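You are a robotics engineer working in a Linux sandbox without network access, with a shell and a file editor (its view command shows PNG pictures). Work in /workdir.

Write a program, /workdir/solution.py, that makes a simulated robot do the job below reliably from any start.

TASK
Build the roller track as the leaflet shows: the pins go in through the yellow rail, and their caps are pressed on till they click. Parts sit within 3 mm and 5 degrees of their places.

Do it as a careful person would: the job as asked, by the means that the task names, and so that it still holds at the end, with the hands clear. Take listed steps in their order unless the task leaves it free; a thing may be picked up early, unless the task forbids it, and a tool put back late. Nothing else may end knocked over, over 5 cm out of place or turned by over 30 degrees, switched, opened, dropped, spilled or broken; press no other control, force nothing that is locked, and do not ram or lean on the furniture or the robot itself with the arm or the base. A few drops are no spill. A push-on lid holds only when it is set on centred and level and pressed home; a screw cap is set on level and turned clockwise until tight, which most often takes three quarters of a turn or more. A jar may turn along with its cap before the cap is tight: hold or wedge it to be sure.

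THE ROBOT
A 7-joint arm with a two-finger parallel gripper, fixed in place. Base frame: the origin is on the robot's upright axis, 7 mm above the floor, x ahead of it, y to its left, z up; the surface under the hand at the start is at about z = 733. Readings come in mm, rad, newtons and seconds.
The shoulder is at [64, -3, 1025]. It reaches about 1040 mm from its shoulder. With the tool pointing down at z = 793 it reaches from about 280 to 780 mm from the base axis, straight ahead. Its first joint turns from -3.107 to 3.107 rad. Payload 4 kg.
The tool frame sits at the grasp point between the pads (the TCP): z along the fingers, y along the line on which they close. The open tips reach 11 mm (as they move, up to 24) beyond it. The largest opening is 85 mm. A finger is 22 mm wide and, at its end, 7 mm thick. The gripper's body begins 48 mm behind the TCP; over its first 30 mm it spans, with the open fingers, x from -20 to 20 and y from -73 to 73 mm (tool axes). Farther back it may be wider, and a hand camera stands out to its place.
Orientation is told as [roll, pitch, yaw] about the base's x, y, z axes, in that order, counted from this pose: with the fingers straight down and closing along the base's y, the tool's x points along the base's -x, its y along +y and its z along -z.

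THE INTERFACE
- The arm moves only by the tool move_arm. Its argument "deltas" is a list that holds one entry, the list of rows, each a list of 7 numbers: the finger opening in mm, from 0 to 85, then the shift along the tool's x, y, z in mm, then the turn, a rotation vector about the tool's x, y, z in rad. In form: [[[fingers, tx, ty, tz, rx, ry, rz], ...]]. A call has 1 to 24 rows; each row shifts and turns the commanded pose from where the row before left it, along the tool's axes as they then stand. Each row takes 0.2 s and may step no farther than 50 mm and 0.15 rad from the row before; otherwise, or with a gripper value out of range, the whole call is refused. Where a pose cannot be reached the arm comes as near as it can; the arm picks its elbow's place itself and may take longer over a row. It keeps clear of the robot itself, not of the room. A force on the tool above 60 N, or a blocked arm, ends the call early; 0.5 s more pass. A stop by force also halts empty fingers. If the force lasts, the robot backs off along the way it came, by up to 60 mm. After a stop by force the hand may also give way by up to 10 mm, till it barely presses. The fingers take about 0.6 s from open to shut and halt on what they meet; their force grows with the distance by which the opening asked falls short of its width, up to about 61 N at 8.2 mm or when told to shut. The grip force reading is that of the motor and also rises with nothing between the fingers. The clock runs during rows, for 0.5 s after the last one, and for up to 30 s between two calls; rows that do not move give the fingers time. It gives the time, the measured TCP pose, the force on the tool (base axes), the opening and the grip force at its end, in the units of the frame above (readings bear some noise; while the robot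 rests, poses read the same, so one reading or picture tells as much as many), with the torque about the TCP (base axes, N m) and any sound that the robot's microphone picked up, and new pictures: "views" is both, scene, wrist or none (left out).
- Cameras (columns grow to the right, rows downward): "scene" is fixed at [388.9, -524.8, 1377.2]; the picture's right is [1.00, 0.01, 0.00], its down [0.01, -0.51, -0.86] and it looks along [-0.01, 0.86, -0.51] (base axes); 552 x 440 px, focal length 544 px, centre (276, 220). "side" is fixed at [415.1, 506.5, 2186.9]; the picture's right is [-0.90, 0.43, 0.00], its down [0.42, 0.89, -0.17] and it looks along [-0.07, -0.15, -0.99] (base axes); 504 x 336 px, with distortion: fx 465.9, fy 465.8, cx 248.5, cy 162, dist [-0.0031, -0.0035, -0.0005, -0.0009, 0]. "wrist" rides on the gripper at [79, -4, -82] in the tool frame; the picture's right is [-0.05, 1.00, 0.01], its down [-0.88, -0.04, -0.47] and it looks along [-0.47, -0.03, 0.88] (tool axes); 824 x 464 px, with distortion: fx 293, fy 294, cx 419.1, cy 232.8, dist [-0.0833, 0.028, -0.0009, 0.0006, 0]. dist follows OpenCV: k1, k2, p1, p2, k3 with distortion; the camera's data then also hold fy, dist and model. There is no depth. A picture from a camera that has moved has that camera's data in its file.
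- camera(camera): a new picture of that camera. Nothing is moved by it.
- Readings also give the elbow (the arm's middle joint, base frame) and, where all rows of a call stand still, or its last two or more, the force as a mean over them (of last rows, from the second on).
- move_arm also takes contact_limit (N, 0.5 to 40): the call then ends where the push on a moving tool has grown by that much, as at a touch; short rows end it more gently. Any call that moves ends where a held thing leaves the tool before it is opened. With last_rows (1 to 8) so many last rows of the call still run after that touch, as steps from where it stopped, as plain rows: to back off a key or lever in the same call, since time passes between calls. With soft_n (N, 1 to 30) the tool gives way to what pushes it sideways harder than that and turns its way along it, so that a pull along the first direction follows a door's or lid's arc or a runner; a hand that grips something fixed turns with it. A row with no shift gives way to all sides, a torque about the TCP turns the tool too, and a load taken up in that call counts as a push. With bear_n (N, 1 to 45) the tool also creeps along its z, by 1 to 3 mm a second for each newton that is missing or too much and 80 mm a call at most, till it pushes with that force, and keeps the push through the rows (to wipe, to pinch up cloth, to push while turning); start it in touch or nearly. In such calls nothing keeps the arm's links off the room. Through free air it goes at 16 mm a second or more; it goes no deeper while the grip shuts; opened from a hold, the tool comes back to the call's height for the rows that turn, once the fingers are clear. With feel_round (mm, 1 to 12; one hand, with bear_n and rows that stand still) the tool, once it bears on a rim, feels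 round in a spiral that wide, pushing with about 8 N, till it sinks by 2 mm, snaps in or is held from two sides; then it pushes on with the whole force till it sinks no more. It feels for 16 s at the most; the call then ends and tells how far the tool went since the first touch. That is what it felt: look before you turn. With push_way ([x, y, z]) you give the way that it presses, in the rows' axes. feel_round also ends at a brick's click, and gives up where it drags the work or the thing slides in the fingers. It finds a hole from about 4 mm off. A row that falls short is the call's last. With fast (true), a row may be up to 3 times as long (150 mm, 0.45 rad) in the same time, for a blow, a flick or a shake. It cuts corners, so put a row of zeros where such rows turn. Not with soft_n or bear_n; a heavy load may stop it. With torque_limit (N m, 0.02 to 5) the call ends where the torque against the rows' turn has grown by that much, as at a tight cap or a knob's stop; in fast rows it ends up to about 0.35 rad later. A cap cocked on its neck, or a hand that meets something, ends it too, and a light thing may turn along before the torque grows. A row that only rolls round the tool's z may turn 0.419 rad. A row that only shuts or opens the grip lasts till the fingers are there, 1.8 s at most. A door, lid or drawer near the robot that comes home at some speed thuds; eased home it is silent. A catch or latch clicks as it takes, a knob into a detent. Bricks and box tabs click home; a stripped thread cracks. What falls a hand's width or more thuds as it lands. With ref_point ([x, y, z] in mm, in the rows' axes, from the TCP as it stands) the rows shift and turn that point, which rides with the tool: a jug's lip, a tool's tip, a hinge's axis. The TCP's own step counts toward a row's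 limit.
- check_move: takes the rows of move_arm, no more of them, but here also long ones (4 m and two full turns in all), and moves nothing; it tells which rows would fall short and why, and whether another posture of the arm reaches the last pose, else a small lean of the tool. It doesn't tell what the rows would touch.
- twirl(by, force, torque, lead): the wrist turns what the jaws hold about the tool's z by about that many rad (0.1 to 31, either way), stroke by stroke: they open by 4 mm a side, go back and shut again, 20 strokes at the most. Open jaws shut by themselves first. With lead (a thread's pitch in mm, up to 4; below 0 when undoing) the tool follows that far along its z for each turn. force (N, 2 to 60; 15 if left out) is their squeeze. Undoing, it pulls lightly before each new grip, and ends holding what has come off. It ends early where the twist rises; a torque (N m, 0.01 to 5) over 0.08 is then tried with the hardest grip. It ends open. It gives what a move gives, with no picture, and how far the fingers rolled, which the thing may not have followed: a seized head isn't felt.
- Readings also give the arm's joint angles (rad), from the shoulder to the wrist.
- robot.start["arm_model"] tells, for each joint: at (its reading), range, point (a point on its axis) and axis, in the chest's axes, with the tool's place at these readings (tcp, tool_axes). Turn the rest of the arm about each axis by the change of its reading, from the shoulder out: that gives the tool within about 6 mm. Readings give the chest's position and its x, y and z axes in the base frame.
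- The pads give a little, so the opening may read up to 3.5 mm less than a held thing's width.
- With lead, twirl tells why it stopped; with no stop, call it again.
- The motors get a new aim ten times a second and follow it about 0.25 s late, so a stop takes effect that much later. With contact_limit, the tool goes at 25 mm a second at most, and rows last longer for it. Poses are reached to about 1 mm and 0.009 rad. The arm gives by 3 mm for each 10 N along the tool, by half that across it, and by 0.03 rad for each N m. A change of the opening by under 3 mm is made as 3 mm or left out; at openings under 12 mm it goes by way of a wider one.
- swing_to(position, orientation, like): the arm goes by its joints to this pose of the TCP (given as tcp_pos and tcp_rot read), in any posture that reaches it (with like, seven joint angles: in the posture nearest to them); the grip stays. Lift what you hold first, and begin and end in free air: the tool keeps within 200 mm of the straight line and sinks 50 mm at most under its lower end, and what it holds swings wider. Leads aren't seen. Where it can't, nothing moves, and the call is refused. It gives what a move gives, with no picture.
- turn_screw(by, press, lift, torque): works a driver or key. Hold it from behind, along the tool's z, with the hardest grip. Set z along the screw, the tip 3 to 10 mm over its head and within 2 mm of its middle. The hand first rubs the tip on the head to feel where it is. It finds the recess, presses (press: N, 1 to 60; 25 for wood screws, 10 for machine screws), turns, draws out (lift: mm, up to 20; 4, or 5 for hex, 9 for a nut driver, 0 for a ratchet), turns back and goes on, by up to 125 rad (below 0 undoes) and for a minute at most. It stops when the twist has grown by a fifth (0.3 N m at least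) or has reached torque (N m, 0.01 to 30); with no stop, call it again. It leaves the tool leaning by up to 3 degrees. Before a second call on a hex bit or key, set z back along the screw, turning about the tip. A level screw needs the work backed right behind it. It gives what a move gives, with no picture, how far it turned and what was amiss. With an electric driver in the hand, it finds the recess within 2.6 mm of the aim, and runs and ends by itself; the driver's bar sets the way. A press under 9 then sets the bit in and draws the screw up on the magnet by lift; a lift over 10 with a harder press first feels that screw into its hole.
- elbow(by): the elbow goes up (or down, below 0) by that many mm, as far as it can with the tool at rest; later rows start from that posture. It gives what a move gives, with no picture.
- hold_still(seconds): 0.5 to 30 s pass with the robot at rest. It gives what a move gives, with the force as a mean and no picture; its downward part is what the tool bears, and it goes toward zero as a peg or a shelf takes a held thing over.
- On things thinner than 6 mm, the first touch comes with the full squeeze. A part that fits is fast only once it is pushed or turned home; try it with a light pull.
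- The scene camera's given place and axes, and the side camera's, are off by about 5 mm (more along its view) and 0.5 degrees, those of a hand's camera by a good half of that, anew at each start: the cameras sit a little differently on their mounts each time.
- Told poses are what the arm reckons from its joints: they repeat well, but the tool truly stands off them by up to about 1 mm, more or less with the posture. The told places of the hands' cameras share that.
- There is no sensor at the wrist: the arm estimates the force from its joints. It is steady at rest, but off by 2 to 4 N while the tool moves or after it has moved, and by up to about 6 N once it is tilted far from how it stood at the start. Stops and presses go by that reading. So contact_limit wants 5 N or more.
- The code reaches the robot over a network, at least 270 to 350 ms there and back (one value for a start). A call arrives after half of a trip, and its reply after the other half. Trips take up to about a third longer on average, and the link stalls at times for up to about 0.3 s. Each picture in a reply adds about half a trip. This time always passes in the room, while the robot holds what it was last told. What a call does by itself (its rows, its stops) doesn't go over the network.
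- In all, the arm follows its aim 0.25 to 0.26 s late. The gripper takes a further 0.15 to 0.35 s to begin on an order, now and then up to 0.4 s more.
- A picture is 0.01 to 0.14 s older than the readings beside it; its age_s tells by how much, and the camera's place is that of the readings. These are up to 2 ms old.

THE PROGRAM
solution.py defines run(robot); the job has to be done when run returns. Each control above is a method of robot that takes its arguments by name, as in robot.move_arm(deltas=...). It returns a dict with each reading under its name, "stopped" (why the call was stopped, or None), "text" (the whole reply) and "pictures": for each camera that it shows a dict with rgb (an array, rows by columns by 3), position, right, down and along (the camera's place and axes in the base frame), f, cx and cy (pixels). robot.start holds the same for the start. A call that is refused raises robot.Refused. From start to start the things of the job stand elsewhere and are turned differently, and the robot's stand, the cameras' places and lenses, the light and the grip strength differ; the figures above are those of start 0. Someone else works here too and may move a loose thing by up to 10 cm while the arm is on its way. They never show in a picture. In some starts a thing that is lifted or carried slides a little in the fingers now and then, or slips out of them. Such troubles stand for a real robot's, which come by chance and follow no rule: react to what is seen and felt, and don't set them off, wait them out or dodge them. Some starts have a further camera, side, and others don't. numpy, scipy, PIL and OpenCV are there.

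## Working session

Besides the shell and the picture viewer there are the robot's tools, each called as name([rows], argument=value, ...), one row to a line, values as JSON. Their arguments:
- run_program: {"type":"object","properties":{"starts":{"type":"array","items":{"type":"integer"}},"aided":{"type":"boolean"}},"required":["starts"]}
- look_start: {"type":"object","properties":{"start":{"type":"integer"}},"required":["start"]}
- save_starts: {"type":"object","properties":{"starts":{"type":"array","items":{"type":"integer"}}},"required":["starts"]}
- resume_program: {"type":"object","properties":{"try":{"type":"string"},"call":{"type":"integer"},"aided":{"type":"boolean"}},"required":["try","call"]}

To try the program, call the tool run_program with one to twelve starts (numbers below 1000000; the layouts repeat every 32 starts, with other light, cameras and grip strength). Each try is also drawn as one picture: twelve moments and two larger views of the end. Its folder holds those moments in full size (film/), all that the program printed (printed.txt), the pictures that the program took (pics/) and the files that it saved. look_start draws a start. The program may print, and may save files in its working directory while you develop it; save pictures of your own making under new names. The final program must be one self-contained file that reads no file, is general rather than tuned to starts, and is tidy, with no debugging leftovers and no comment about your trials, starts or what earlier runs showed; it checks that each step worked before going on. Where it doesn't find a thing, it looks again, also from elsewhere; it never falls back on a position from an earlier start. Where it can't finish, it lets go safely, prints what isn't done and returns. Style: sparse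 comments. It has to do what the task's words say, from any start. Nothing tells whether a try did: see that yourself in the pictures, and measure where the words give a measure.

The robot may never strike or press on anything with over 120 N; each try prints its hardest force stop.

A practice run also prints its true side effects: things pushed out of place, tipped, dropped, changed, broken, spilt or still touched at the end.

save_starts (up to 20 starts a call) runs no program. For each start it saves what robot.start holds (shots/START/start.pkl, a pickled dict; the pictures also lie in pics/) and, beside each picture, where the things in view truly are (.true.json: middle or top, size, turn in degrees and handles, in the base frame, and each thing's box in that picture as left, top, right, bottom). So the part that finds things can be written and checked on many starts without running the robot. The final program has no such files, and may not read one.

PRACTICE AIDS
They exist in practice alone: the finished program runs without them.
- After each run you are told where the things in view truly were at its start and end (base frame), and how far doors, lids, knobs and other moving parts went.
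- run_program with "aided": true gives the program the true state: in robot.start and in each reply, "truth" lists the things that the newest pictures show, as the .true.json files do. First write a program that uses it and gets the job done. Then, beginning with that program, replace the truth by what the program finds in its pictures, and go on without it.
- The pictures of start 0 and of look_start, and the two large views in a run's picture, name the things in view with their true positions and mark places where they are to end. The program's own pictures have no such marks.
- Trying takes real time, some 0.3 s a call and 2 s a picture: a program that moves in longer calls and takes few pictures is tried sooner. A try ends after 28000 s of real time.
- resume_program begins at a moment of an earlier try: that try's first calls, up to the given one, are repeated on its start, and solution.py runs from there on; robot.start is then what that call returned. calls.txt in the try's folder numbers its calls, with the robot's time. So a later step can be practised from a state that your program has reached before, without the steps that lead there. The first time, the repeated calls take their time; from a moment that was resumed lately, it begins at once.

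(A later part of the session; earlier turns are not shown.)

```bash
        if again.support < max(0.25, 0.5 * part.support):
            raise Setback(f"the {kind.name} is no longer where it was")
        part = mouth_forward(again, views) if kind is CAP else again
        place, axes, arm.opening = roomiest(self.grasps(part), self.grasp_room)
        note("grasp", np.degrees(Rotation.from_matrix(axes @ FINGERS_DOWN).as_euler("ZXY")), self.grasp_room((place, axes, arm.opening)))
        over = place - 50 * axes[:, 2], axes
        if angle_between(axes[:, 0], arm.aim_axes[:, 0]) > 0.5:
            self.travel(*over)
        try:
            self.close_on(part, place, axes)
        except Setback:
            self.failed_grasps.append((place, axes))
            arm.jaws(opening)
            arm.follow([over], step=15)
            raise
        self.guesses[kind].pop(0)
        if self.on_rest(part) or not self.source or self.source.kind is not kind:
            self.source = part
        if self.seat_of(part) is None:
            arm.go(arm.aim - 12 * axes[:, 2] if abs(part.slope) > 0.1 else arm.aim + 12 * UP, step=6)
            arm.go(*over, step=20)
        elif kind is CAP:
            self.shifted_pins.add(self.seat_of(part))
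            arm.go(arm.aim + 18 * self.frame.across, step=3)

    def close_on(self, part, place, axes):
        arm, kind = self.arm, part.kind
        arm.settle(place - (kind.radius + 14) * axes[:, 2], axes)
        if arm.follow([(place, axes)], contact_limit=8):
            note("met", (place - arm.tcp) @ axes)
            if (place - arm.tcp) @ axes[:, 2] > (2 if kind is CAP else 4):
                raise Setback(f"the fingers met something beside the {kind.name}")
            arm.go(arm.aim - 0.7 * axes[:, 2])
        diameter = 2 * kind.radius * part.scale
        arm.jaws(diameter - 7 if kind is ROLLER else 0)
        note("grip", arm.width, diameter, arm.last["gripper_force"], (arm.tcp - place) @ axes, arm.force)
        if not diameter - 3 < arm.width < diameter + 1.2:
            raise Setback(f"the fingers did not close on the {kind.name}")
        self.keep_grip(part)
        self.grip = kind, self.grip[1] * [1, 0, 1], unit(self.grip[2] * [1, 0, 1])
        arm.loaded, self.tries_with_grip, self.failed_grasps = True, 0, []

    def check_hold(self):
        """Sees how the part sits in the fingers now."""
        views, before = [self.arm.look()], self.held()
        part = before.fitted(views, self.frame, (0.7, 0.5, 0.3, 0.01, 0.02), 0)
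        for slack in (2.5, 6):
            slid = before.fitted(views, self.frame, (slack, 0.7, slack, 0.01, 0.025 * slack), 2)
            if slid.support > part.support + 0.08:
                part = slid
        note("hold", part.kind.name, self.frame.axes @ (part.middle - before.middle), part.x[3:5] - before.x[3:5], part.support)
        if part.support < 0.3:
            raise BadGrip(f"the {part.kind.name} has turned in the fingers")
        self.keep_grip(part)

    def frame_from_here(self):
        """The frame as it appears in this posture of the arm."""
        model = frame_model(set(SEATS) - self.done[ROLLER])
        x, support = fit_edges(model, [self.arm.look()], self.frame.x, (0.5, 0.5, 0.2, 0.002, 0))
        return Frame(x) if support > 0.5 and np.linalg.norm(x[:3] - self.frame.middle) < 1.5 else self.frame

    def upright_for(self, goals):
        """The way up for the hand, as near to upright as lets it take the part through these (middle, axis)."""
        def room(up):
            return self.room(self.pose_for(*goal, up) for goal in goals) - 3

        up = roomiest((turn(roll * self.frame.across) @ UP for roll in ROLLS), room)
        if room(up) < -12:
            raise BadGrip("the hand has no room with the part held like this")
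        return up

    def release(self, by=10):
        arm = self.arm
        arm.loaded = False
        arm.jaws(arm.width + by)
        arm.follow([(arm.aim - 35 * arm.aim_axes[:, 2], arm.aim_axes)], step=15)

    def put_back(self):
        """Lays the held part down on the rest that it came from, as level as the hand can."""
        arm, source = self.arm, self.source
        ways = [source.yaw] if source.kind is PIN else [source.yaw, source.yaw + np.pi]
        plans = ([self.pose_for(source.middle + (lift + source.kind.half * abs(np.sin(tilt))) * UP,
                                level(way) * np.cos(tilt) + UP * np.sin(tilt), turn(roll * level(way)) @ UP)
                  for lift in (35, 10, -0.5)]
                 for tilt in rad([0, 7, -7, 14, -14, 21, -21, 28, -28]) for roll in ROLLS for way in ways)
        over, near, down = roomiest(plans, self.room)
        self.travel(*over)
        arm.settle(*near)
        arm.follow([down], step=2, contact_limit=6)
        note("put back", self.held())
        if source.kind in self.guesses:
            self.guesses[source.kind].insert(0, (1, source.middle, source.yaw))
        self.release()

    # ------------------------------------------------------------ the three steps

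    def lay_roller(self, index):
        arm = self.arm
        way = np.copysign(1, self.held().axis @ self.frame.across)
        goal = self.frame.seat(index) + 42 * UP, way * self.frame.across
        up = self.upright_for([goal, (self.frame.seat(index), goal[1])])
        self.travel(*self.pose_for(*goal, up))
        self.check_hold()
        frame = self.frame_from_here()
        for aside in (0, 1.2, -1.2, 2.4, -2.4):
            seat = frame.seat(index, aside)
            arm.settle(*self.pose_for(seat + 28 * UP, way * frame.across, up))
            arm.follow([self.pose_for(seat - 1.5 * UP, way * frame.across, up)], contact_limit=7)
            note("lowered", aside, frame.local(self.held().middle), frame.axes @ arm.force)
            if frame.local(self.held().middle)[2] < 4:
                break
        else:
            raise Setback("the roller does not go down between the rails")
        self.release(8)
        if not self.seen_at_home(ROLLER, index, [arm.look()]):
            raise Dropped("the roller does not lie in its cradles")
        self.done[ROLLER].add(index)

    def insert_pin(self, index):
        arm, frame = self.arm, self.frame

        def entered(depth, aside=0, above=0):
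            """The head starts high, over whatever lies beside the frame, and sinks as the pin goes in."""
            axis = unit(frame.across - UP * np.interp(depth, (8, 20, 40), (0.07, 0.025, 0)))
            hole = frame.seat(index, -Frame.HALF_WIDTH) + aside * frame.along + above * UP
            return hole + (depth - PIN.half) * frame.scale * axis, axis

        def depth_now():
            return frame.local(self.held().at(PIN.half))[1] + Frame.HALF_WIDTH

        def push_to(depth, step, *offset):
            """Goes on after a bump for as long as the pin gains ground."""
            for _ in range(8):
                start = depth_now()
                stops = [d for d in (8, 20, 40) if start + 2 < d < depth] + [depth]
                bumped = arm.follow([self.pose_for(*entered(d, *offset), up) for d in stops], step=step, contact_limit=16)
                note("pin in", depth_now(), offset, frame.axes @ arm.force)
                if not bumped or depth_now() < start + 0.7:
                    return

        up = self.upright_for([entered(-8, 0, 25), entered(40), entered(104)])
        if self.seat_of(self.held()) is None:
            self.travel(*self.pose_for(*entered(-14, 0, 14), up))
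            self.check_hold()
            frame = self.frame_from_here()
            up = self.upright_for([entered(-8, 0, 25), entered(40), entered(104)])
            for offset in ((0, 0), (0, 3), (0, -3), (3, 0), (-3, 0)):
                arm.settle(*self.pose_for(*entered(-4, *offset), up), self.grip[1] + PIN.half * frame.scale * self.grip[2])
                push_to(14, 2, *offset)
                if depth_now() > 10:
                    break
        else:
            arm.follow([self.pose_for(*entered(depth_now()), up)], step=2, contact_limit=16)
            push_to(depth_now() + 10, 2)
        if depth_now() > 10:
            head = self.held().at(-52)
            axis = unit(frame.seat(index, 2 - Frame.HALF_WIDTH) - head) if depth_now() < 50 else self.held().axis
            self.keep_grip(Part.lying(PIN, head + 52 * frame.scale * axis, axis, frame.scale))
            push_to(99, 4)
        if depth_now() < 80:
            arm.follow([self.pose_for(*entered(d), up) for d in (40, 20, 8, -14) if d < depth_now()], step=6)
            raise Setback("the pin does not go in")
        self.release(12)
        self.done[PIN].add(index)
        self.shifted_pins.add(index)
        self.push_pin_home(index)

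    def push_pin_home(self, index):
        """Pushes on the head with the edge of the fingers; a held cap stays behind that edge."""
        arm, frame = self.arm, self.frame
        facing, aside = (np.sign(self.grip[2][0]), arm.width / 2 + 4) if arm.loaded else (1, 0)
        head = self.at_home(PIN, index).at(-PIN.half) - 11 * frame.across
        plans = ([(head + way - axes @ [0, aside, tip_reach(0) - 5], axes)
                  for way in (30 * UP - 30 * frame.across, -30 * frame.across, 8 * frame.across)]
                 for axes in (hand(frame.yaw + facing * np.pi / 2, 0, roll) for roll in ROLLS))
        over, behind, through = roomiest(plans, self.room)
        arm.opening = 0
        self.travel(*over)
        arm.go(*behind, contact_limit=8)
        for limit in (10, 20, 30):
            arm.follow([through], step=3, contact_limit=limit)
            short = (head - arm.tcp) @ frame.across
            note("pushed", short, frame.axes @ arm.force)
            if short < 1.3:
                break
        arm.go(arm.aim - 14 * frame.across, step=10)
        arm.go(*over, step=20)
        if short < -5:
            self.done[PIN].discard(index)
        if not -5 <= short < 2:
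            raise Setback("the pin is not felt at home")
        self.shifted_pins.discard(index)

    def press_cap(self, index):
        arm, frame, tilt = self.arm, self.frame, rad(25)

        def hooked(tilt, up):
            """The cap, tilted so that the upper edge of its bore rests on the pin just past the pin's taper."""
            axis = -frame.across * np.cos(tilt) - up * np.sin(tilt)
            over = up * np.cos(tilt) - frame.across * np.sin(tilt)
            rest = self.at_home(PIN, index, frame).at(PIN.half - 6.3) + 7 * frame.scale * up
            return rest - frame.scale * (7.4 * axis + 7.3 * over), axis

        def way_up():
            (middle, axis), home = hooked(tilt, UP), self.at_home(CAP, index)
            up = self.upright_for([(middle + 25 * UP, axis), (middle, axis), (home.middle, home.axis)])
            place, axes = self.pose_for(home.middle, home.axis, up)
            if frame.rail_distance(place + finger_points(arm.width) @ axes.T).min() < 0.5:
                raise BadGrip("the fingers would meet the rail before the cap is home")
            return up

        up = way_up()
        if index in self.shifted_pins:
            self.push_pin_home(index)
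        middle, axis = hooked(0, up)
        self.travel(*self.pose_for(middle + 14 * frame.across + 24 * UP, axis, up))
        self.check_hold()
        frame = self.frame_from_here()
        up = way_up()
        place, axes = self.pose_for(*hooked(tilt, up), up)
        arm.go(place + 9 * frame.across + 20 * up, axes, step=10)
        arm.settle(place + 9 * frame.across + 1.5 * up, axes)
        self.shifted_pins.add(index)
        arm.clicks = 0
        try:
            arm.go(place + 1.5 * up, step=3, rest=2)
            arm.go(place - 3.5 * up, step=2, rest=2)
            note("rests", frame.axes @ (arm.tcp - place), frame.axes @ arm.force)
            poses = [self.pose_for(*hooked(angle, up), up) for angle in np.linspace(tilt, 0, 9)[1:]]
            arm.follow([(place - 3.5 * up, axes) for place, axes in poses], rest=2)
            note("level", frame.axes @ (arm.tcp - poses[-1][0]), frame.axes @ arm.force)
            self.rock_on(frame, up)
        except Setback:
            if arm.loaded:
                arm.follow([(arm.aim + 18 * frame.across, arm.aim_axes)], step=3)
            raise
        self.release(12)
        if not self.seen_at_home(CAP, index, [arm.look()]):
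            self.inspected = False
        self.done[CAP].add(index)

    def rock_on(self, frame, up):
        """Presses the cap on. The pin slides from a straight push, so it is jammed sideways in the rails
        while the cap is rocked ahead about the side on which it bears."""
        arm, ahead = self.arm, -frame.across
        side = np.cross(up, ahead)
        centre = self.held().at(4.5)

        def pose(advance, aside, angle):
            axis = turn(angle * up) @ ahead
            return self.pose_for(centre + advance * ahead + aside * side - 4.5 * frame.scale * axis, axis, up)

        advance = angle = 0.0
        for stroke in range(18):
            way, load = (-1) ** stroke, 9 + max(0, stroke - 3) * 1.5
            arm.go(*pose(advance, way * load, angle), step=5, rest=2)
            if abs((self.held().at(4.5) - centre) @ side) > 0.6 * load:
                break
            for goal in (0, -0.1 * way):
                if not arm.clicks:
                    advance, angle = advance + 7 * abs(goal - angle), goal
                    arm.go(*pose(advance, way * load, angle), rest=2)
            note("rock", stroke, "cmd", round(advance, 1), "now", frame.axes @ (self.held().at(4.5) - centre), "gap", frame.local(self.held().at(8))[1] - 46, frame.axes @ arm.force, arm.width, "SNAP" * arm.clicks)
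            advance = (self.held().at(4.5) - centre) @ ahead
            if arm.clicks:
                break
        arm.go(*pose(advance, 0, 0), step=3, rest=2)
        if not arm.clicks:
            raise Setback("the cap did not click")

    # ------------------------------------------------------------ the whole

    def fit_one(self, kind):
        if self.arm.loaded and (self.tries_with_grip >= 2 or self.grip[0] is not kind):
            self.put_back()
        if not self.arm.loaded:
            self.pick(kind)
        self.tries_with_grip += 1
        index = self.seat_of(self.held())
        if index is None:
            index = next(index for index in SEATS if index not in self.done[kind])
        {ROLLER: self.lay_roller, PIN: self.insert_pin, CAP: self.press_cap}[kind](index)
        if len(self.done[kind]) == 4:
            self.inspected = False

    def take_step(self):
        """Does whatever is due next. False once the track is built and seen to be."""
        kind = next((kind for kind in self.done if len(self.done[kind]) < 4), None)
        if not self.measured:
            self.find_frame()
            self.inspected = True
        elif not self.overview:
            self.survey()
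        elif not self.inspected:
            self.inspect()
        elif kind:
            self.fit_one(kind)
        else:
            return False
        return True

    def build(self):
        setbacks = most_fitted = 0
        for _ in range(120):
            try:
                if not self.take_step():
                    return
            except (Setback, self.robot.Refused) as trouble:
                note("SETBACK", str(trouble))
                print(f"Setback: {trouble}")
                setbacks += 1
                if setbacks > 10:
                    raise Stuck(trouble)
                if isinstance(trouble, BadGrip):
                    self.tries_with_grip = 2
                if isinstance(trouble, Dropped):
                    self.fallen, self.overview, self.inspected = self.held(), None, False
                self.arm.anchor(1, 1)
            fitted = len(self.fitted_parts())
            if fitted > most_fitted:
                setbacks, most_fitted = 0, fitted
        raise Stuck("the parts do not stay in place")

    def stand_clear(self):
        """Puts down what is still held and takes the hand away."""
        for _ in range(3):
            try:
                if self.arm.loaded:
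                    self.put_back()
                if self.measured:
                    self.view_from(-40, 25, 170, -90)
                return
            except (Setback, self.robot.Refused):
                self.arm.anchor(1, 1)


def run(robot):
    job = Job(robot)
    try:
        job.build()
        print("The track is built: four rollers, four pins, and four caps that clicked.")
    except Stuck as trouble:
        left = ", ".join(f"{4 - len(seats)} {kind.name}s" for kind, seats in job.done.items())
        print(f"Not finished, as {trouble}. Still to be fitted: {left}.")
    job.stand_clear()
E
cat > dropper.py <<'E'
# dev only: opens the fingers now and then to practise recovery
_rng=None; _plan={'left':None,'n':0}
_get=Logged.__getattr__
DROP_P=0.4
def _getattr(s,n):
    f=_get(s,n)
    if n!='move_arm': return f
    def g(**k):
        global _rng
        import sys
        if _rng is None: _rng=np.random.default_rng(int(abs(s.start['tcp_pos'][0])*10+abs(s.start['tcp_pos'][2])*1000))
        arm=sys._getframe(1).f_locals['self']
        names=[fr.name for fr in traceback.extract_stack()]
        if not arm.loaded: _plan['left']=None; return f(**k)
        rows=[list(r) for r in k['deltas'][0]]
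        if _plan['left'] is None: _plan['left']=int(_rng.integers(3,48 if arm.width<25 else 32)) if _rng.random()<DROP_P else 10**6
        j=_plan['left']; _plan['left']-=len(rows)
        if j>=len(rows) or j<0 or 'rock_on' in names: return f(**k)
        w=rows[0][0]; rows=rows[:j+2]+[[w,0,0,0,0,0,0]]*2
        rows=rows[:j]+[[arm.width+9]+r[1:] for r in rows[j:]]
        k=dict(k,deltas=[rows[:24]]); k.pop('views',None); f(**k)
        f(deltas=[[[arm.width+9,0,0,0,0,0,0]]*2])
        L=f(deltas=[[[arm.width+9,0,0,0,0,0,0]]],views='both')
        note('DROP',[x for x in names if x in('pick','lay_roller','insert_pin','press_cap','travel','settle','push_to','put_back')],np.array(L['tcp_pos']))
        return dict(L,stopped='the held thing left the tool')
    return g
Logged.__getattr__=_getattr
E
python3 - <<'E'
p='/workdir/src/c_tall.py'; s=open(p).read()
s=s.replace("self.normals, self.limits = np.array([UP]), np.array([frame.table - 100])","self.found, self.normals, self.limits = False, np.array([UP]), np.array([frame.table - 100])")
s=s.replace("self.normals = np.array([front, side, -side, UP])","self.found, self.normals = True, np.array([front, side, -side, UP])")
open(p,'w').write(s)
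p='/workdir/logger.py'; s=open(p).read()
s=s.replace("fr.name not in('run','follow','<module>')","fr.name not in('run','follow','<module>','build','take_step','fit_one','g')").replace("[-7:-1]","[:-1]").replace("a not in KN and","a not in KN and (a,b)!=('heard','snap') and")
open(p,'w').write(s)
E
cat > t14.py <<'E'
from dev import *
for p in sys.argv[1:]:
  for i,kind,mid,V,fr,T in looks(p):
    G=sorted(spot(kind,V[0],fr,mid)[:5],key=lambda g:np.linalg.norm(g[1]-mid))[:3]; o=[]; t=time.time()
    for g in G:
        q=identify(kind,g,V,fr); e=min([np.linalg.norm(q.middle-t['centre']) for t in T]+[99])
        if e>2.5 or q.support<.65 or not q.has_its_colour(V): o.append('g%.2f s%.2f c%d e%.1f sl%.2f'%(g[0],q.support,q.has_its_colour(V),e,q.slope))
    if o or not G: print(p,i,kind.name,len(G),o,'%.1fs'%(time.time()-t))
E
(python3 t14.py 018_start73 018_start35 > o1.txt &  python3 t14.py 018_start88 018_start82 018_start44; wait); cat o1.txt; python3 build.py logger.py dropper.py
```

```text
018_start88 103 roller 2 ['g0.13 s0.30 c1 e99.0 sl-0.40'] 3.8s
018_start88 125 pin 3 ['g0.22 s0.59 c1 e0.8 sl-0.03'] 9.6s
018_start82 82 roller 3 ['g0.24 s0.35 c0 e99.0 sl-0.48'] 3.4s
018_start82 104 roller 3 ['g0.20 s0.35 c1 e99.0 sl-0.30', 'g0.19 s0.34 c0 e99.0 sl-0.53'] 7.6s
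018_start82 132 pin 3 ['g0.25 s0.56 c1 e1.2 sl0.01', 'g0.24 s0.54 c1 e1.2 sl0.02', 'g0.23 s0.51 c1 e2.1 sl-0.05'] 13.7s
018_start82 163 pin 2 ['g0.25 s0.58 c1 e0.2 sl-0.02', 'g0.27 s0.55 c1 e0.7 sl0.00'] 9.7s
018_start82 195 pin 2 ['g0.25 s0.64 c1 e0.3 sl-0.02'] 9.2s
018_start82 227 pin 1 ['g0.26 s0.54 c1 e0.5 sl-0.01'] 3.0s
018_start44 32 roller 3 ['g0.15 s0.23 c0 e99.0 sl0.10', 'g0.19 s0.38 c0 e99.0 sl-0.29', 'g0.15 s0.22 c0 e99.0 sl-0.30'] 4.2s
018_start44 87 roller 3 ['g0.21 s0.42 c1 e99.0 sl-0.05'] 1.8s
018_start73 238 pin 0 [] 0.0s
018_start73 245 pin 1 ['g0.15 s0.56 c1 e99.0 sl-0.01'] 4.6s
018_start73 252 pin 1 ['g0.19 s0.54 c1 e99.0 sl-0.02'] 4.5s
018_start73 265 pin 1 ['g0.18 s0.55 c1 e99.0 sl-0.02'] 5.4s
018_start73 276 pin 1 ['g0.18 s0.55 c1 e99.0 sl0.01'] 5.3s
018_start73 287 pin 1 ['g0.18 s0.55 c1 e99.0 sl-0.02'] 4.5s
018_start73 298 pin 1 ['g0.19 s0.54 c1 e99.0 sl-0.01'] 5.2s
018_start73 309 pin 1 ['g0.19 s0.55 c1 e99.0 sl-0.01'] 4.8s
018_start73 320 pin 1 ['g0.18 s0.56 c1 e99.0 sl-0.01'] 4.3s
018_start73 331 pin 1 ['g0.19 s0.59 c1 e99.0 sl-0.01'] 4.4s
018_start73 342 pin 1 ['g0.19 s0.56 c1 e99.0 sl-0.01'] 5.2s
```

```bash
cd /workdir && ls && wc -l src/*.py && cat build.py logger.py dropper.py
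```

```text
aimerr.py
body.py
build.py
cal.pkl
camlib.py
common0.py
dev.py
dropper.py
joints.py
lib0.py
logger.py
mont.py
o1.txt
paths.py
pics
pv.py
runs
shots
show.py
solution.py
spot.pkl
src
src_v1
src_v2
start0
summ.py
t1.py
t10.py
t11.py
t12.py
t13.py
t14.py
t2.py
t3.py
t4.py
t5.py
t6.py
t7.py
t8.py
t9.py
v
x1.py
x2.py
  212 src/a_base.py
  145 src/b_frame.py
  194 src/c_parts.py
   50 src/c_tall.py
  161 src/d_arm.py
  663 src/e_job.py
 1425 total
import glob,sys
src=''.join(open(f).read() for f in sorted(glob.glob('/workdir/src/*.py')))
for f in sys.argv[1:]: src+='\n\n'+open(f).read()
open('/workdir/solution.py','w').write(src); compile(src,'s','exec')
import pickle, traceback, time as _time
np.set_printoptions(suppress=True,precision=2,linewidth=200)
KN={'mean force','time','tcp_pos','tcp_rot','contact_force','torque','gripper_width','gripper_force','stopped','text','pictures','joint angles','elbow','chest position','chest axes','truth',"joints allow a turn about the tool's z of",'stops so far','_call','_tag'}
class Logged:
    def __init__(s,r): s.r=r; s.log=[r.start]; s.start=r.start; s.Refused=r.Refused
    def __getattr__(s,n):
        def f(**k):
            L=getattr(s.r,n)(**k)
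            L['_call']=(n,k); L['_tag']='>'.join(fr.name for fr in traceback.extract_stack()[:-1] if fr.filename.endswith('solution.py') and fr.name not in('run','follow','<module>','build','take_step','fit_one','g'))
            s.log.append(L)
            x={a:b for a,b in L.items() if a not in KN and (a,b)!=('heard','snap') and not a.startswith('stopped')}
            if x or L.get('stopped'): note('  !!',L['_tag'],str(L.get('stopped'))[:60],str(x)[:200] if x else '')
            return L
        return f
def _truth(part):
    for l in LOG[::-1][:6]:
        T=[np.array(t['centre']) for t in l.get('truth') or [] if t['name'].endswith(part.kind.name)]
        if T:
            e=min((part.middle-c for c in T),key=np.linalg.norm)
            if np.linalg.norm(e)<25: return ' err'+_f(turn(-part.yaw*UP)@e)
    return ''
def _f(a):
    if isinstance(a,Part): return '<%.0f,%.0f,%.1f y%.0f s%.0f @%.2f%s>'%(*a.middle,np.degrees(a.yaw)%360,np.degrees(a.slope),a.support,_truth(a))
    if isinstance(a,(float,np.floating)): return '%.2f'%a
    if isinstance(a,np.ndarray): return '['+' '.join(('%.2f' if abs(x)<1 else '%.1f')%x for x in a.ravel())+']'
    if isinstance(a,(list,tuple)): return '('+' '.join(map(_f,a))+')'
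    return str(a)
def note(*a):
    open('notes.txt','a').write('#%d '%(len(LOG)-1)+' '.join(map(_f,a))+'\n')
_run=run
def run(robot):
    global LOG
    r=Logged(robot); LOG=r.log
    try: _run(r)
    finally:
        print('calls',len(r.log),'pics',sum(len(l.get('pictures') or {}) for l in r.log),'time',r.log[-1].get('time'),'cpu',round(_time.process_time()))
        pickle.dump(r.log,open('log.pkl','wb'))
# dev only: opens the fingers now and then to practise recovery
_rng=None; _plan={'left':None,'n':0}
_get=Logged.__getattr__
DROP_P=0.4
def _getattr(s,n):
    f=_get(s,n)
    if n!='move_arm': return f
    def g(**k):
        global _rng
        import sys
        if _rng is None: _rng=np.random.default_rng(int(abs(s.start['tcp_pos'][0])*10+abs(s.start['tcp_pos'][2])*1000))
        arm=sys._getframe(1).f_locals['self']
        names=[fr.name for fr in traceback.extract_stack()]
        if not arm.loaded: _plan['left']=None; return f(**k)
        rows=[list(r) for r in k['deltas'][0]]
        if _plan['left'] is None: _plan['left']=int(_rng.integers(3,48 if arm.width<25 else 32)) if _rng.random()<DROP_P else 10**6
        j=_plan['left']; _plan['left']-=len(rows)
        if j>=len(rows) or j<0 or 'rock_on' in names: return f(**k)
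        w=rows[0][0]; rows=rows[:j+2]+[[w,0,0,0,0,0,0]]*2
        rows=rows[:j]+[[arm.width+9]+r[1:] for r in rows[j:]]
        k=dict(k,deltas=[rows[:24]]); k.pop('views',None); f(**k)
        f(deltas=[[[arm.width+9,0,0,0,0,0,0]]*2])
        L=f(deltas=[[[arm.width+9,0,0,0,0,0,0]]],views='both')
        note('DROP',[x for x in names if x in('pick','lay_roller','insert_pin','press_cap','travel','settle','push_to','put_back')],np.array(L['tcp_pos']))
        return dict(L,stopped='the held thing left the tool')
    return g
Logged.__getattr__=_getattr
```

```bash
cd /workdir && cat src/a_base.py src/b_frame.py
```

```text
"""Builds the roller track: rollers into the cradles, pins through the yellow rail, caps on."""
from itertools import combinations

import cv2
import numpy as np
from scipy import ndimage
from scipy.spatial.transform import Rotation

UP = np.array([0.0, 0.0, 1.0])
FINGERS_DOWN = np.diag([-1.0, 1.0, -1.0])
TOLD_TABLE = 733.0
rad = np.radians


# ---------------------------------------------------------------- geometry

def unit(v):
    v = np.asarray(v, float)
    return v / np.maximum(np.linalg.norm(v, axis=-1, keepdims=True), 1e-9)


def turn(rotvec):
    return cv2.Rodrigues(np.asarray(rotvec, float))[0]


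def level(yaw):
    return np.array([np.cos(yaw), np.sin(yaw), 0.0])


def heading(v):
    return np.arctan2(v[1], v[0])


def angle_between(a, b):
    return np.arccos(np.clip(unit(a) @ unit(b), -1, 1))


def axes_of(rpy):
    return Rotation.from_euler("xyz", rpy).as_matrix() @ FINGERS_DOWN


def rpy_of(axes):
    return Rotation.from_matrix(axes @ FINGERS_DOWN).as_euler("xyz")


def tip_reach(opening):
    """How far the finger tips stand beyond the TCP; they swing on 57 mm links."""
    return 24.2 - 57 + np.sqrt(57 ** 2 - (opening / 2 - 5.5) ** 2)


def gripper_solids(opening):
    """Corner points of convex pieces that cover the gripper, in the tool frame."""
    tip, half = tip_reach(opening), opening / 2
    pieces = [
        [(11, half, tip), (11, half + 7.5, tip), (11, half, tip - 39), (11, half + 7.5, tip - 39)],
        [(8, half + 6, tip - 3), (8, half + 13, tip - 3), (8, half + 6, tip - 40), (8, half + 16, tip - 40)],
        [(14, half + 1, tip - 38), (20, half + 13, tip - 38), (20, half + 1, tip - 46),
         (20, 5, -76), (20, 20, -76)],
        [(14, half + 10, tip - 42), (14, half + 32, tip - 42), (14, 54 + 0.5 * half, -60), (14, 20, -70)],
        [(24, 0, -54), (24, 24, -54), (38, 0, -68), (38, 38, -68)],
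    ]
    return [np.array([(sx * x, sy * y, z) for x, y, z in piece for sx in (-1, 1)], float)
            for piece in pieces for sy in (-1, 1)]


# ---------------------------------------------------------------- pictures

class View:
    """A picture with its camera. `mount` corrects the told place and axes of the hand camera."""

    def __init__(self, reply, camera="wrist", mount=np.zeros(6)):
        pic = reply["pictures"][camera]
        self.rgb = cv2.GaussianBlur(np.asarray(pic["rgb"], np.float32), (0, 0), 0.6)
        self.focal = np.array([pic["f"], pic.get("fy", pic["f"])], float)
        self.centre = np.array([pic["cx"], pic["cy"]], float) - 0.5
        self.dist = np.array(pic.get("dist", np.zeros(5)), float)
        u, _, vt = np.linalg.svd(np.array([pic["right"], pic["down"], pic["along"]], float).T)
        self.told = np.array(pic["position"], float), u @ vt
        self.tcp, self.tool = np.array(reply["tcp_pos"], float), axes_of(reply["tcp_rot"])
        self.remount(mount)
        self.free = np.ones(self.rgb.shape[:2], np.uint8)
        if camera == "wrist":
            for solid in gripper_solids(reply["gripper_width"]):
                self.hide(solid @ self.tool.T + self.tcp, 1 if mount.any() else 9)

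    def remount(self, mount):
        self.eye = self.told[0] + self.told[1] @ mount[:3]
        self.axes = self.told[1] @ turn(mount[3:])

    def as_if_mounted(self, points, mount):
        """Points that look from here as the given ones would with another mount."""
        seen = ((points - self.told[0]) @ self.told[1] - mount[:3]) @ turn(mount[3:])
        return seen @ self.axes.T + self.eye

    def hide(self, points, margin=2):
        hull = cv2.convexHull(self.project(points).round().astype(np.int32))
        cv2.fillConvexPoly(self.free, hull, 0)
        cv2.polylines(self.free, [hull], True, 0, 2 * margin - 1)

    def project(self, points):
        q = (np.asarray(points, float) - self.eye) @ self.axes
        depth = np.maximum(q[..., 2], 0.3 * np.hypot(q[..., 0], q[..., 1]) + 1e-6)
        x, y = q[..., 0] / depth, q[..., 1] / depth
        k1, k2, p1, p2, k3 = self.dist
        r2 = np.minimum(x * x + y * y, 4.0)
        k = 1 + r2 * (k1 + r2 * (k2 + r2 * k3))
        return np.stack([x * k + 2 * p1 * x * y + p2 * (r2 + 2 * x * x),
                         y * k + p1 * (r2 + 2 * y * y) + 2 * p2 * x * y], -1) * self.focal + self.centre

    def rays(self, uv):
        matrix = np.array([[self.focal[0], 0, self.centre[0]], [0, self.focal[1], self.centre[1]], [0, 0, 1]])
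        flat = cv2.undistortPoints(np.asarray(uv, float).reshape(-1, 1, 2), matrix, self.dist).reshape(-1, 2)
        return unit(np.c_[flat, np.ones(len(flat))] @ self.axes.T)

    def sees(self, uv, border=3):
        h, w = self.free.shape
        x, y = uv[..., 0].round().astype(int), uv[..., 1].round().astype(int)
        inside = (x >= border) & (x < w - border) & (y >= border) & (y < h - border)
        return inside & (self.free[y.clip(0, h - 1), x.clip(0, w - 1)] > 0)

    def colour(self, uv):
        grid = np.asarray(uv, np.float32).reshape(len(uv), -1, 2)
        out = cv2.remap(self.rgb, grid, None, cv2.INTER_CUBIC, borderMode=cv2.BORDER_REPLICATE)
        return np.maximum(out, 0).reshape(*np.shape(uv)[:-1], 3)

    def plan(self, height, middle, half, cell):
        """The picture as a map of a level plane: colours, where it is seen, and the cells' places."""
        ticks = np.arange(-half, half + cell / 2, cell)
        x, y = np.meshgrid(middle[0] + ticks, middle[1] + ticks)
        places = np.dstack([x, y, np.full_like(x, height)])
        uv = self.project(places)
        return self.colour(uv), self.sees(uv), places


class Outline:
    """A model's visible edge points at x: how they move with x, and the colours across each of them."""

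    def __init__(self, model, views, x, units, reach):
        self.reach, self.offsets = reach, np.arange(-reach, reach + 0.1, 0.5)
        across = np.arange(-reach - 0.5, reach + 0.6, 0.5)[:, None]
        nudges = 1e-3 * np.diag(units)[units > 0]
        moves, strips = [np.zeros((0, len(nudges)))], [np.zeros((0, len(across), 3), np.float32)]
        for view in views:
            points, tangents, shown = model(x, view, True)
            uv = view.project(points)
            shown = shown & view.sees(uv)
            if shown.any():
                uv = uv[shown]
                normal = unit(view.project(points[shown] + 0.2 * tangents[shown]) - uv)[:, ::-1] * [1, -1]
                nudged = [model(x + nudge, view, False)[shown] for nudge in nudges]
                moves.append(((view.project(nudged) - uv) * normal).sum(2).T / 1e-3)
                strips.append(view.colour(uv[:, None] + normal[:, None] * across))
        self.moves, self.strips = np.vstack(moves), np.vstack(strips)

    @staticmethod
    def change(strips):
        return np.linalg.norm(strips[:, 2:] - strips[:, :-2], axis=2)

    def contrast(self):
        return self.change(self.strips) / (0.6 * np.sqrt(self.strips.mean((1, 2)) + 15))[:, None]

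    def search(self, strayed):
        """The step, out of many scattered ones, that puts most points on edges of brightness and of hue."""
        hue = np.log(self.strips + 15)
        slopes = self.contrast(), self.change(hue - hue.mean(2, keepdims=True)) / 0.04
        evidence = sum(share * (slope == ndimage.maximum_filter1d(slope, 7)) * slope ** 2 / (1 + slope ** 2)
                       for share, slope in zip((0.4, 0.6), slopes))
        random, rows, size = np.random.default_rng(0), np.arange(len(evidence)), (1200, len(strayed))
        best = np.zeros((1, len(strayed)))
        for spread, blur, keep in ((1, 4, 60), (0.35, 3, 30), (0.18, 2, 15), (0.08, 2, 1)):
            steps = np.vstack([best, np.resize(best, size) + spread * random.normal(size=size)])
            smooth = np.pad(2.5 * blur * ndimage.gaussian_filter1d(evidence, blur), ((0, 0), (1, 1)))
            columns = np.clip(2 * (steps @ self.moves.T + self.reach) + 1.5, 0, smooth.shape[1] - 1).astype(int)
            merit = smooth[rows, columns].mean(1) - 0.003 * ((steps + strayed) ** 2).sum(1)
            best = steps[np.argsort(-merit)[:keep]]
        return best[0], merit.max()

    def refine(self, strayed, shade=None):
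        """The step toward the nearest edges, and the share of the points that then lie on one."""
        slope = self.contrast() if shade is None else self.change(shade(self.strips)[..., None])
        before, here, after, offsets = slope[:, :-2], slope[:, 1:-1], slope[:, 2:], self.offsets[1:-1]
        merit = np.sqrt(here) * ((here >= before) & (here > after)) * np.exp(-0.8 * (offsets / self.reach) ** 2)
        best = np.arange(len(slope)), merit.argmax(1)
        a, b, c = before[best], here[best], after[best]
        offset = offsets[best[1]] + np.clip(0.25 * (c - a) / np.maximum(2 * b - a - c, 1e-6), -0.5, 0.5)
        trust = (merit[best] > 0) * b ** 2 / (1 + b ** 2)
        step = np.zeros(len(strayed))
        for width in np.linspace(0.7, 0.2, 5) * self.reach:
            weight = trust / (1 + ((self.moves @ step - offset) / width) ** 2) ** 2 / (0.4 * self.reach) ** 2
            weighted = self.moves.T * weight
            step = np.linalg.solve(weighted @ self.moves + np.eye(len(step)), weighted @ offset - strayed)
        return step, np.mean(trust * (np.abs(self.moves @ step - offset) < 0.8))


def fit_edges(model, views, start, slack, searches=0, shade=None):
    """Moves a model's parameters, each by about its slack, till it lies on the edges in the views.

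    It gets near by scattered searches or by the edges of shade(rgb). Also returns the share of edges found.
    """
    x, slack, support = np.array(start, float), np.array(slack, float), 0.0
    stages = [(40, Outline.search, ())] * searches
    if shade is not None:
        stages += [(reach, Outline.refine, (shade,)) for reach in (16, 14, 12, 9, 7, 5, 4)]
    stages += [(reach, Outline.refine, ()) for reach in (3, 2.5, 2, 2)]
    free = slack > 0
    for reach, method, extra in stages:
        outline = Outline(model, views, x, slack, reach)
        if len(outline.moves) < 15:
            return x, 0.0
        step, support = method(outline, (x - start)[free] / slack[free], *extra)
        x[free] += step * slack[free]
    return x, support


def tint(rgb, hues, least_saturation):
    """0 to 1: how well colours lie within a range of hues (degrees) and are saturated."""
    hsv = cv2.cvtColor(np.ascontiguousarray(rgb, np.float32), cv2.COLOR_RGB2HSV)
    off = np.abs((hsv[..., 0] - np.mean(hues) + 180) % 360 - 180) - np.ptp(hues) / 2
    saturation = hsv[..., 1] * hsv[..., 2] / (hsv[..., 2] + 6)
    return np.clip(0.5 - off / 6, 0, 1) * np.clip(0.5 + (saturation - least_saturation) / 0.16, 0, 1)


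def bars(yaw, cell, pieces):
    """A kernel of rectangles (along, across, length, width, weight), each averaging what it covers."""
    half = int(max(np.hypot(abs(u) + a / 2, abs(v) + b / 2) for u, v, a, b, _ in pieces) / cell) + 1
    x, y = np.meshgrid(*[np.arange(-half, half + 1) * cell] * 2)
    along, across = x * np.cos(yaw) + y * np.sin(yaw), y * np.cos(yaw) - x * np.sin(yaw)
    kernel = np.zeros(x.shape, np.float32)
    for u, v, length, width, weight in pieces:
        cover = (np.clip(0.5 + (length / 2 - np.abs(along - u)) / cell, 0, 1)
                 * np.clip(0.5 + (width / 2 - np.abs(across - v)) / cell, 0, 1))
        kernel += weight * cover / cover.sum()
    return kernel


def sweep(image, yaw, cell, pieces):
    return cv2.filter2D(image.astype(np.float32), -1, bars(yaw, cell, pieces), borderType=cv2.BORDER_CONSTANT)


# ---------------------------------------------------------------- the frame

class Frame:
    """Middle of the holes, heading and size. `along` follows the rails, `across` runs yellow to blue."""
    PITCH, HALF_LENGTH, HALF_WIDTH, RAIL, TOP, BORE, HEIGHT = 56, 115, 46, 5, 12, 7.5, 46

    def __init__(self, x):
        self.x = np.array(x[:5], float)
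        self.middle, self.yaw, self.scale = self.x[:3], x[3], x[4]
        self.along, self.across = level(self.yaw), level(self.yaw + np.pi / 2)
        self.axes = np.array([self.along, self.across, UP])
        self.table = x[2] - self.HEIGHT * self.scale

    def seat(self, index, across=0.0):
        return self.middle + self.scale * ((index - 1.5) * self.PITCH * self.along + across * self.across)

    def local(self, points):
        return (points - self.middle) @ self.axes.T / self.scale

    def world(self, points):
        return self.middle + self.scale * np.asarray(points, float) @ self.axes

    def hides(self, points, eye):
        """Which points lie behind a rail, or in the core of a seat."""
        points, eye = self.local(points), self.local(eye)
        u, v, z = np.abs(points.T)
        hidden = (u < self.HALF_LENGTH) & (v < self.HALF_WIDTH) & (np.hypot(u % self.PITCH - self.PITCH / 2, z) < 10)
        for v in np.outer([-1, 1], [self.HALF_WIDTH, self.HALF_WIDTH - self.RAIL]).ravel():
            share = (v - points[:, 1:2]) / (eye[1] - points[:, 1:2] + 1e-9)
            u, _, z = (points + share * (eye - points)).T
            hidden |= (np.abs(share[:, 0] - 0.5) < 0.5) & (np.abs(u) < self.HALF_LENGTH) & (z < self.TOP + 1)
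        return hidden

    def distance(self, points):
        """To the block that the finished track fills."""
        u, v, z = self.local(points).T
        return self.scale * np.max([abs(u) - self.HALF_LENGTH, abs(v) - self.HALF_WIDTH, z - 17], axis=0)

    def rail_distance(self, points):
        u, v, z = self.local(points).T
        outside = abs(v) - self.HALF_WIDTH
        return self.scale * np.max([abs(u) - self.HALF_LENGTH, outside, -outside - self.RAIL, z - self.TOP], axis=0)


def frame_outline():
    """Points on the rails' edges with their two faces' normals, and on the rims of the holes."""
    x, y, z = np.eye(3)
    lines, rims = [], []
    for side in (-1, 1):
        middle = side * (Frame.HALF_WIDTH - Frame.RAIL / 2)
        for face in (-1, 1):
            v = middle + face * Frame.RAIL / 2
            lines += [((u, v, Frame.TOP), z, face * y) for u in np.linspace(-113, 113, 40)]
            lines += [((end * Frame.HALF_LENGTH, v, h), end * x, face * y)
                      for end in (-1, 1) for h in np.linspace(10, -26, 12)]
        lines += [((end * Frame.HALF_LENGTH, middle + v, Frame.TOP), z, end * x) for end in (-1, 1) for v in (-1, 1)]
        for u in (np.arange(4) - 1.5) * Frame.PITCH:
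            for a in np.linspace(0, 2 * np.pi, 16, endpoint=False):
                rims += [((u + r * np.cos(a), middle + v, r * np.sin(a)), (-np.sin(a), 0, np.cos(a)), (u, middle, 0))
                         for v, r in HOLE_RINGS]
    return np.array(lines).transpose(1, 0, 2), np.array(rims).transpose(1, 0, 2)


HOLE_RINGS = [(-2.5, Frame.BORE + 1), (-1.5, Frame.BORE), (1.5, Frame.BORE), (2.5, Frame.BORE + 1)]
FRAME_LINES, FRAME_RIMS = frame_outline()


def frame_model(empty=range(4)):
    """Edge model of the frame with the holes of its empty seats; x[5:], if given, is the camera's mount."""
    (corners, face_a, face_b), (rims, round_rims, middles) = FRAME_LINES, FRAME_RIMS
    outline = np.vstack([corners, rims])

    def model(x, view, full):
        frame = Frame(x)
        points = frame.world(outline)
        if len(x) > 5:
            points = view.as_if_mounted(points, x[5:])
        if not full:
            return points
        eye = frame.local(view.eye)
        shown = (((eye - corners) * face_a).sum(1) > 0) != (((eye - corners) * face_b).sum(1) > 0)
        rays = unit(rims - eye)
        clear = (np.abs(rays[:, 1]) > 0.42) & np.isin(np.round(middles[:, 0] / Frame.PITCH + 1.5), list(empty))
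        for v, r in HOLE_RINGS:
            through = rims - middles + rays * ((middles - rims)[:, 1:2] + v) / (rays[:, 1:2] + 1e-9)
            clear &= np.hypot(through[:, 0], through[:, 2]) < r + 0.01
        return points, np.vstack([np.cross(face_a, face_b), round_rims]) @ frame.axes, np.r_[shown, clear]

    return model


def rail_colours(rgb):
    return np.stack([tint(rgb, (27, 72), 0.52), tint(rgb, (196, 255), 0.38)], -1)


def rail_shade(rgb):
    return 10 * rail_colours(rgb).max(-1)


def spot_frames(view, middle=(0, 0), half=900):
    """Guesses for a yellow and a blue wall side by side, best first."""
    cell, scale = 4.0, 0.96
    walls = np.ones(2)
    for height in (51, 41):
        rgb, seen, places = view.plan(TOLD_TABLE + height, middle, half, cell)
        walls = np.minimum(walls, cv2.dilate(rail_colours(rgb) * seen[..., None], np.ones((3, 3))))
    best, best_yaw = np.zeros(seen.shape), np.zeros(seen.shape)
    for yaw in rad(np.arange(0, 360, 5)):
        scores = [sweep(walls[..., k], yaw, cell, [(0, v, 225, 5, 1), (135, v, 25, 8, -0.3), (-135, v, 25, 8, -0.3),
                                                   (0, -v, 225, 5, -0.5), (0, 3 * v, 225, 5, -0.5)])
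                  for k, v in enumerate((-42, 42))]
        score = np.sqrt(np.maximum(scores[0], 0) * np.maximum(scores[1], 0))
        best_yaw[score > best] = yaw
        best = np.maximum(best, score)
    smooth = cv2.GaussianBlur(best, (0, 0), 1.5)
    peaks = np.argwhere((smooth == ndimage.maximum_filter(smooth, 41)) & (best > 0.4))
    return [Frame(np.r_[places[i, j, :2], TOLD_TABLE + Frame.HEIGHT * scale, best_yaw[i, j], scale])
            for i, j in sorted(peaks, key=lambda peak: -best[tuple(peak)])[:2]]
```

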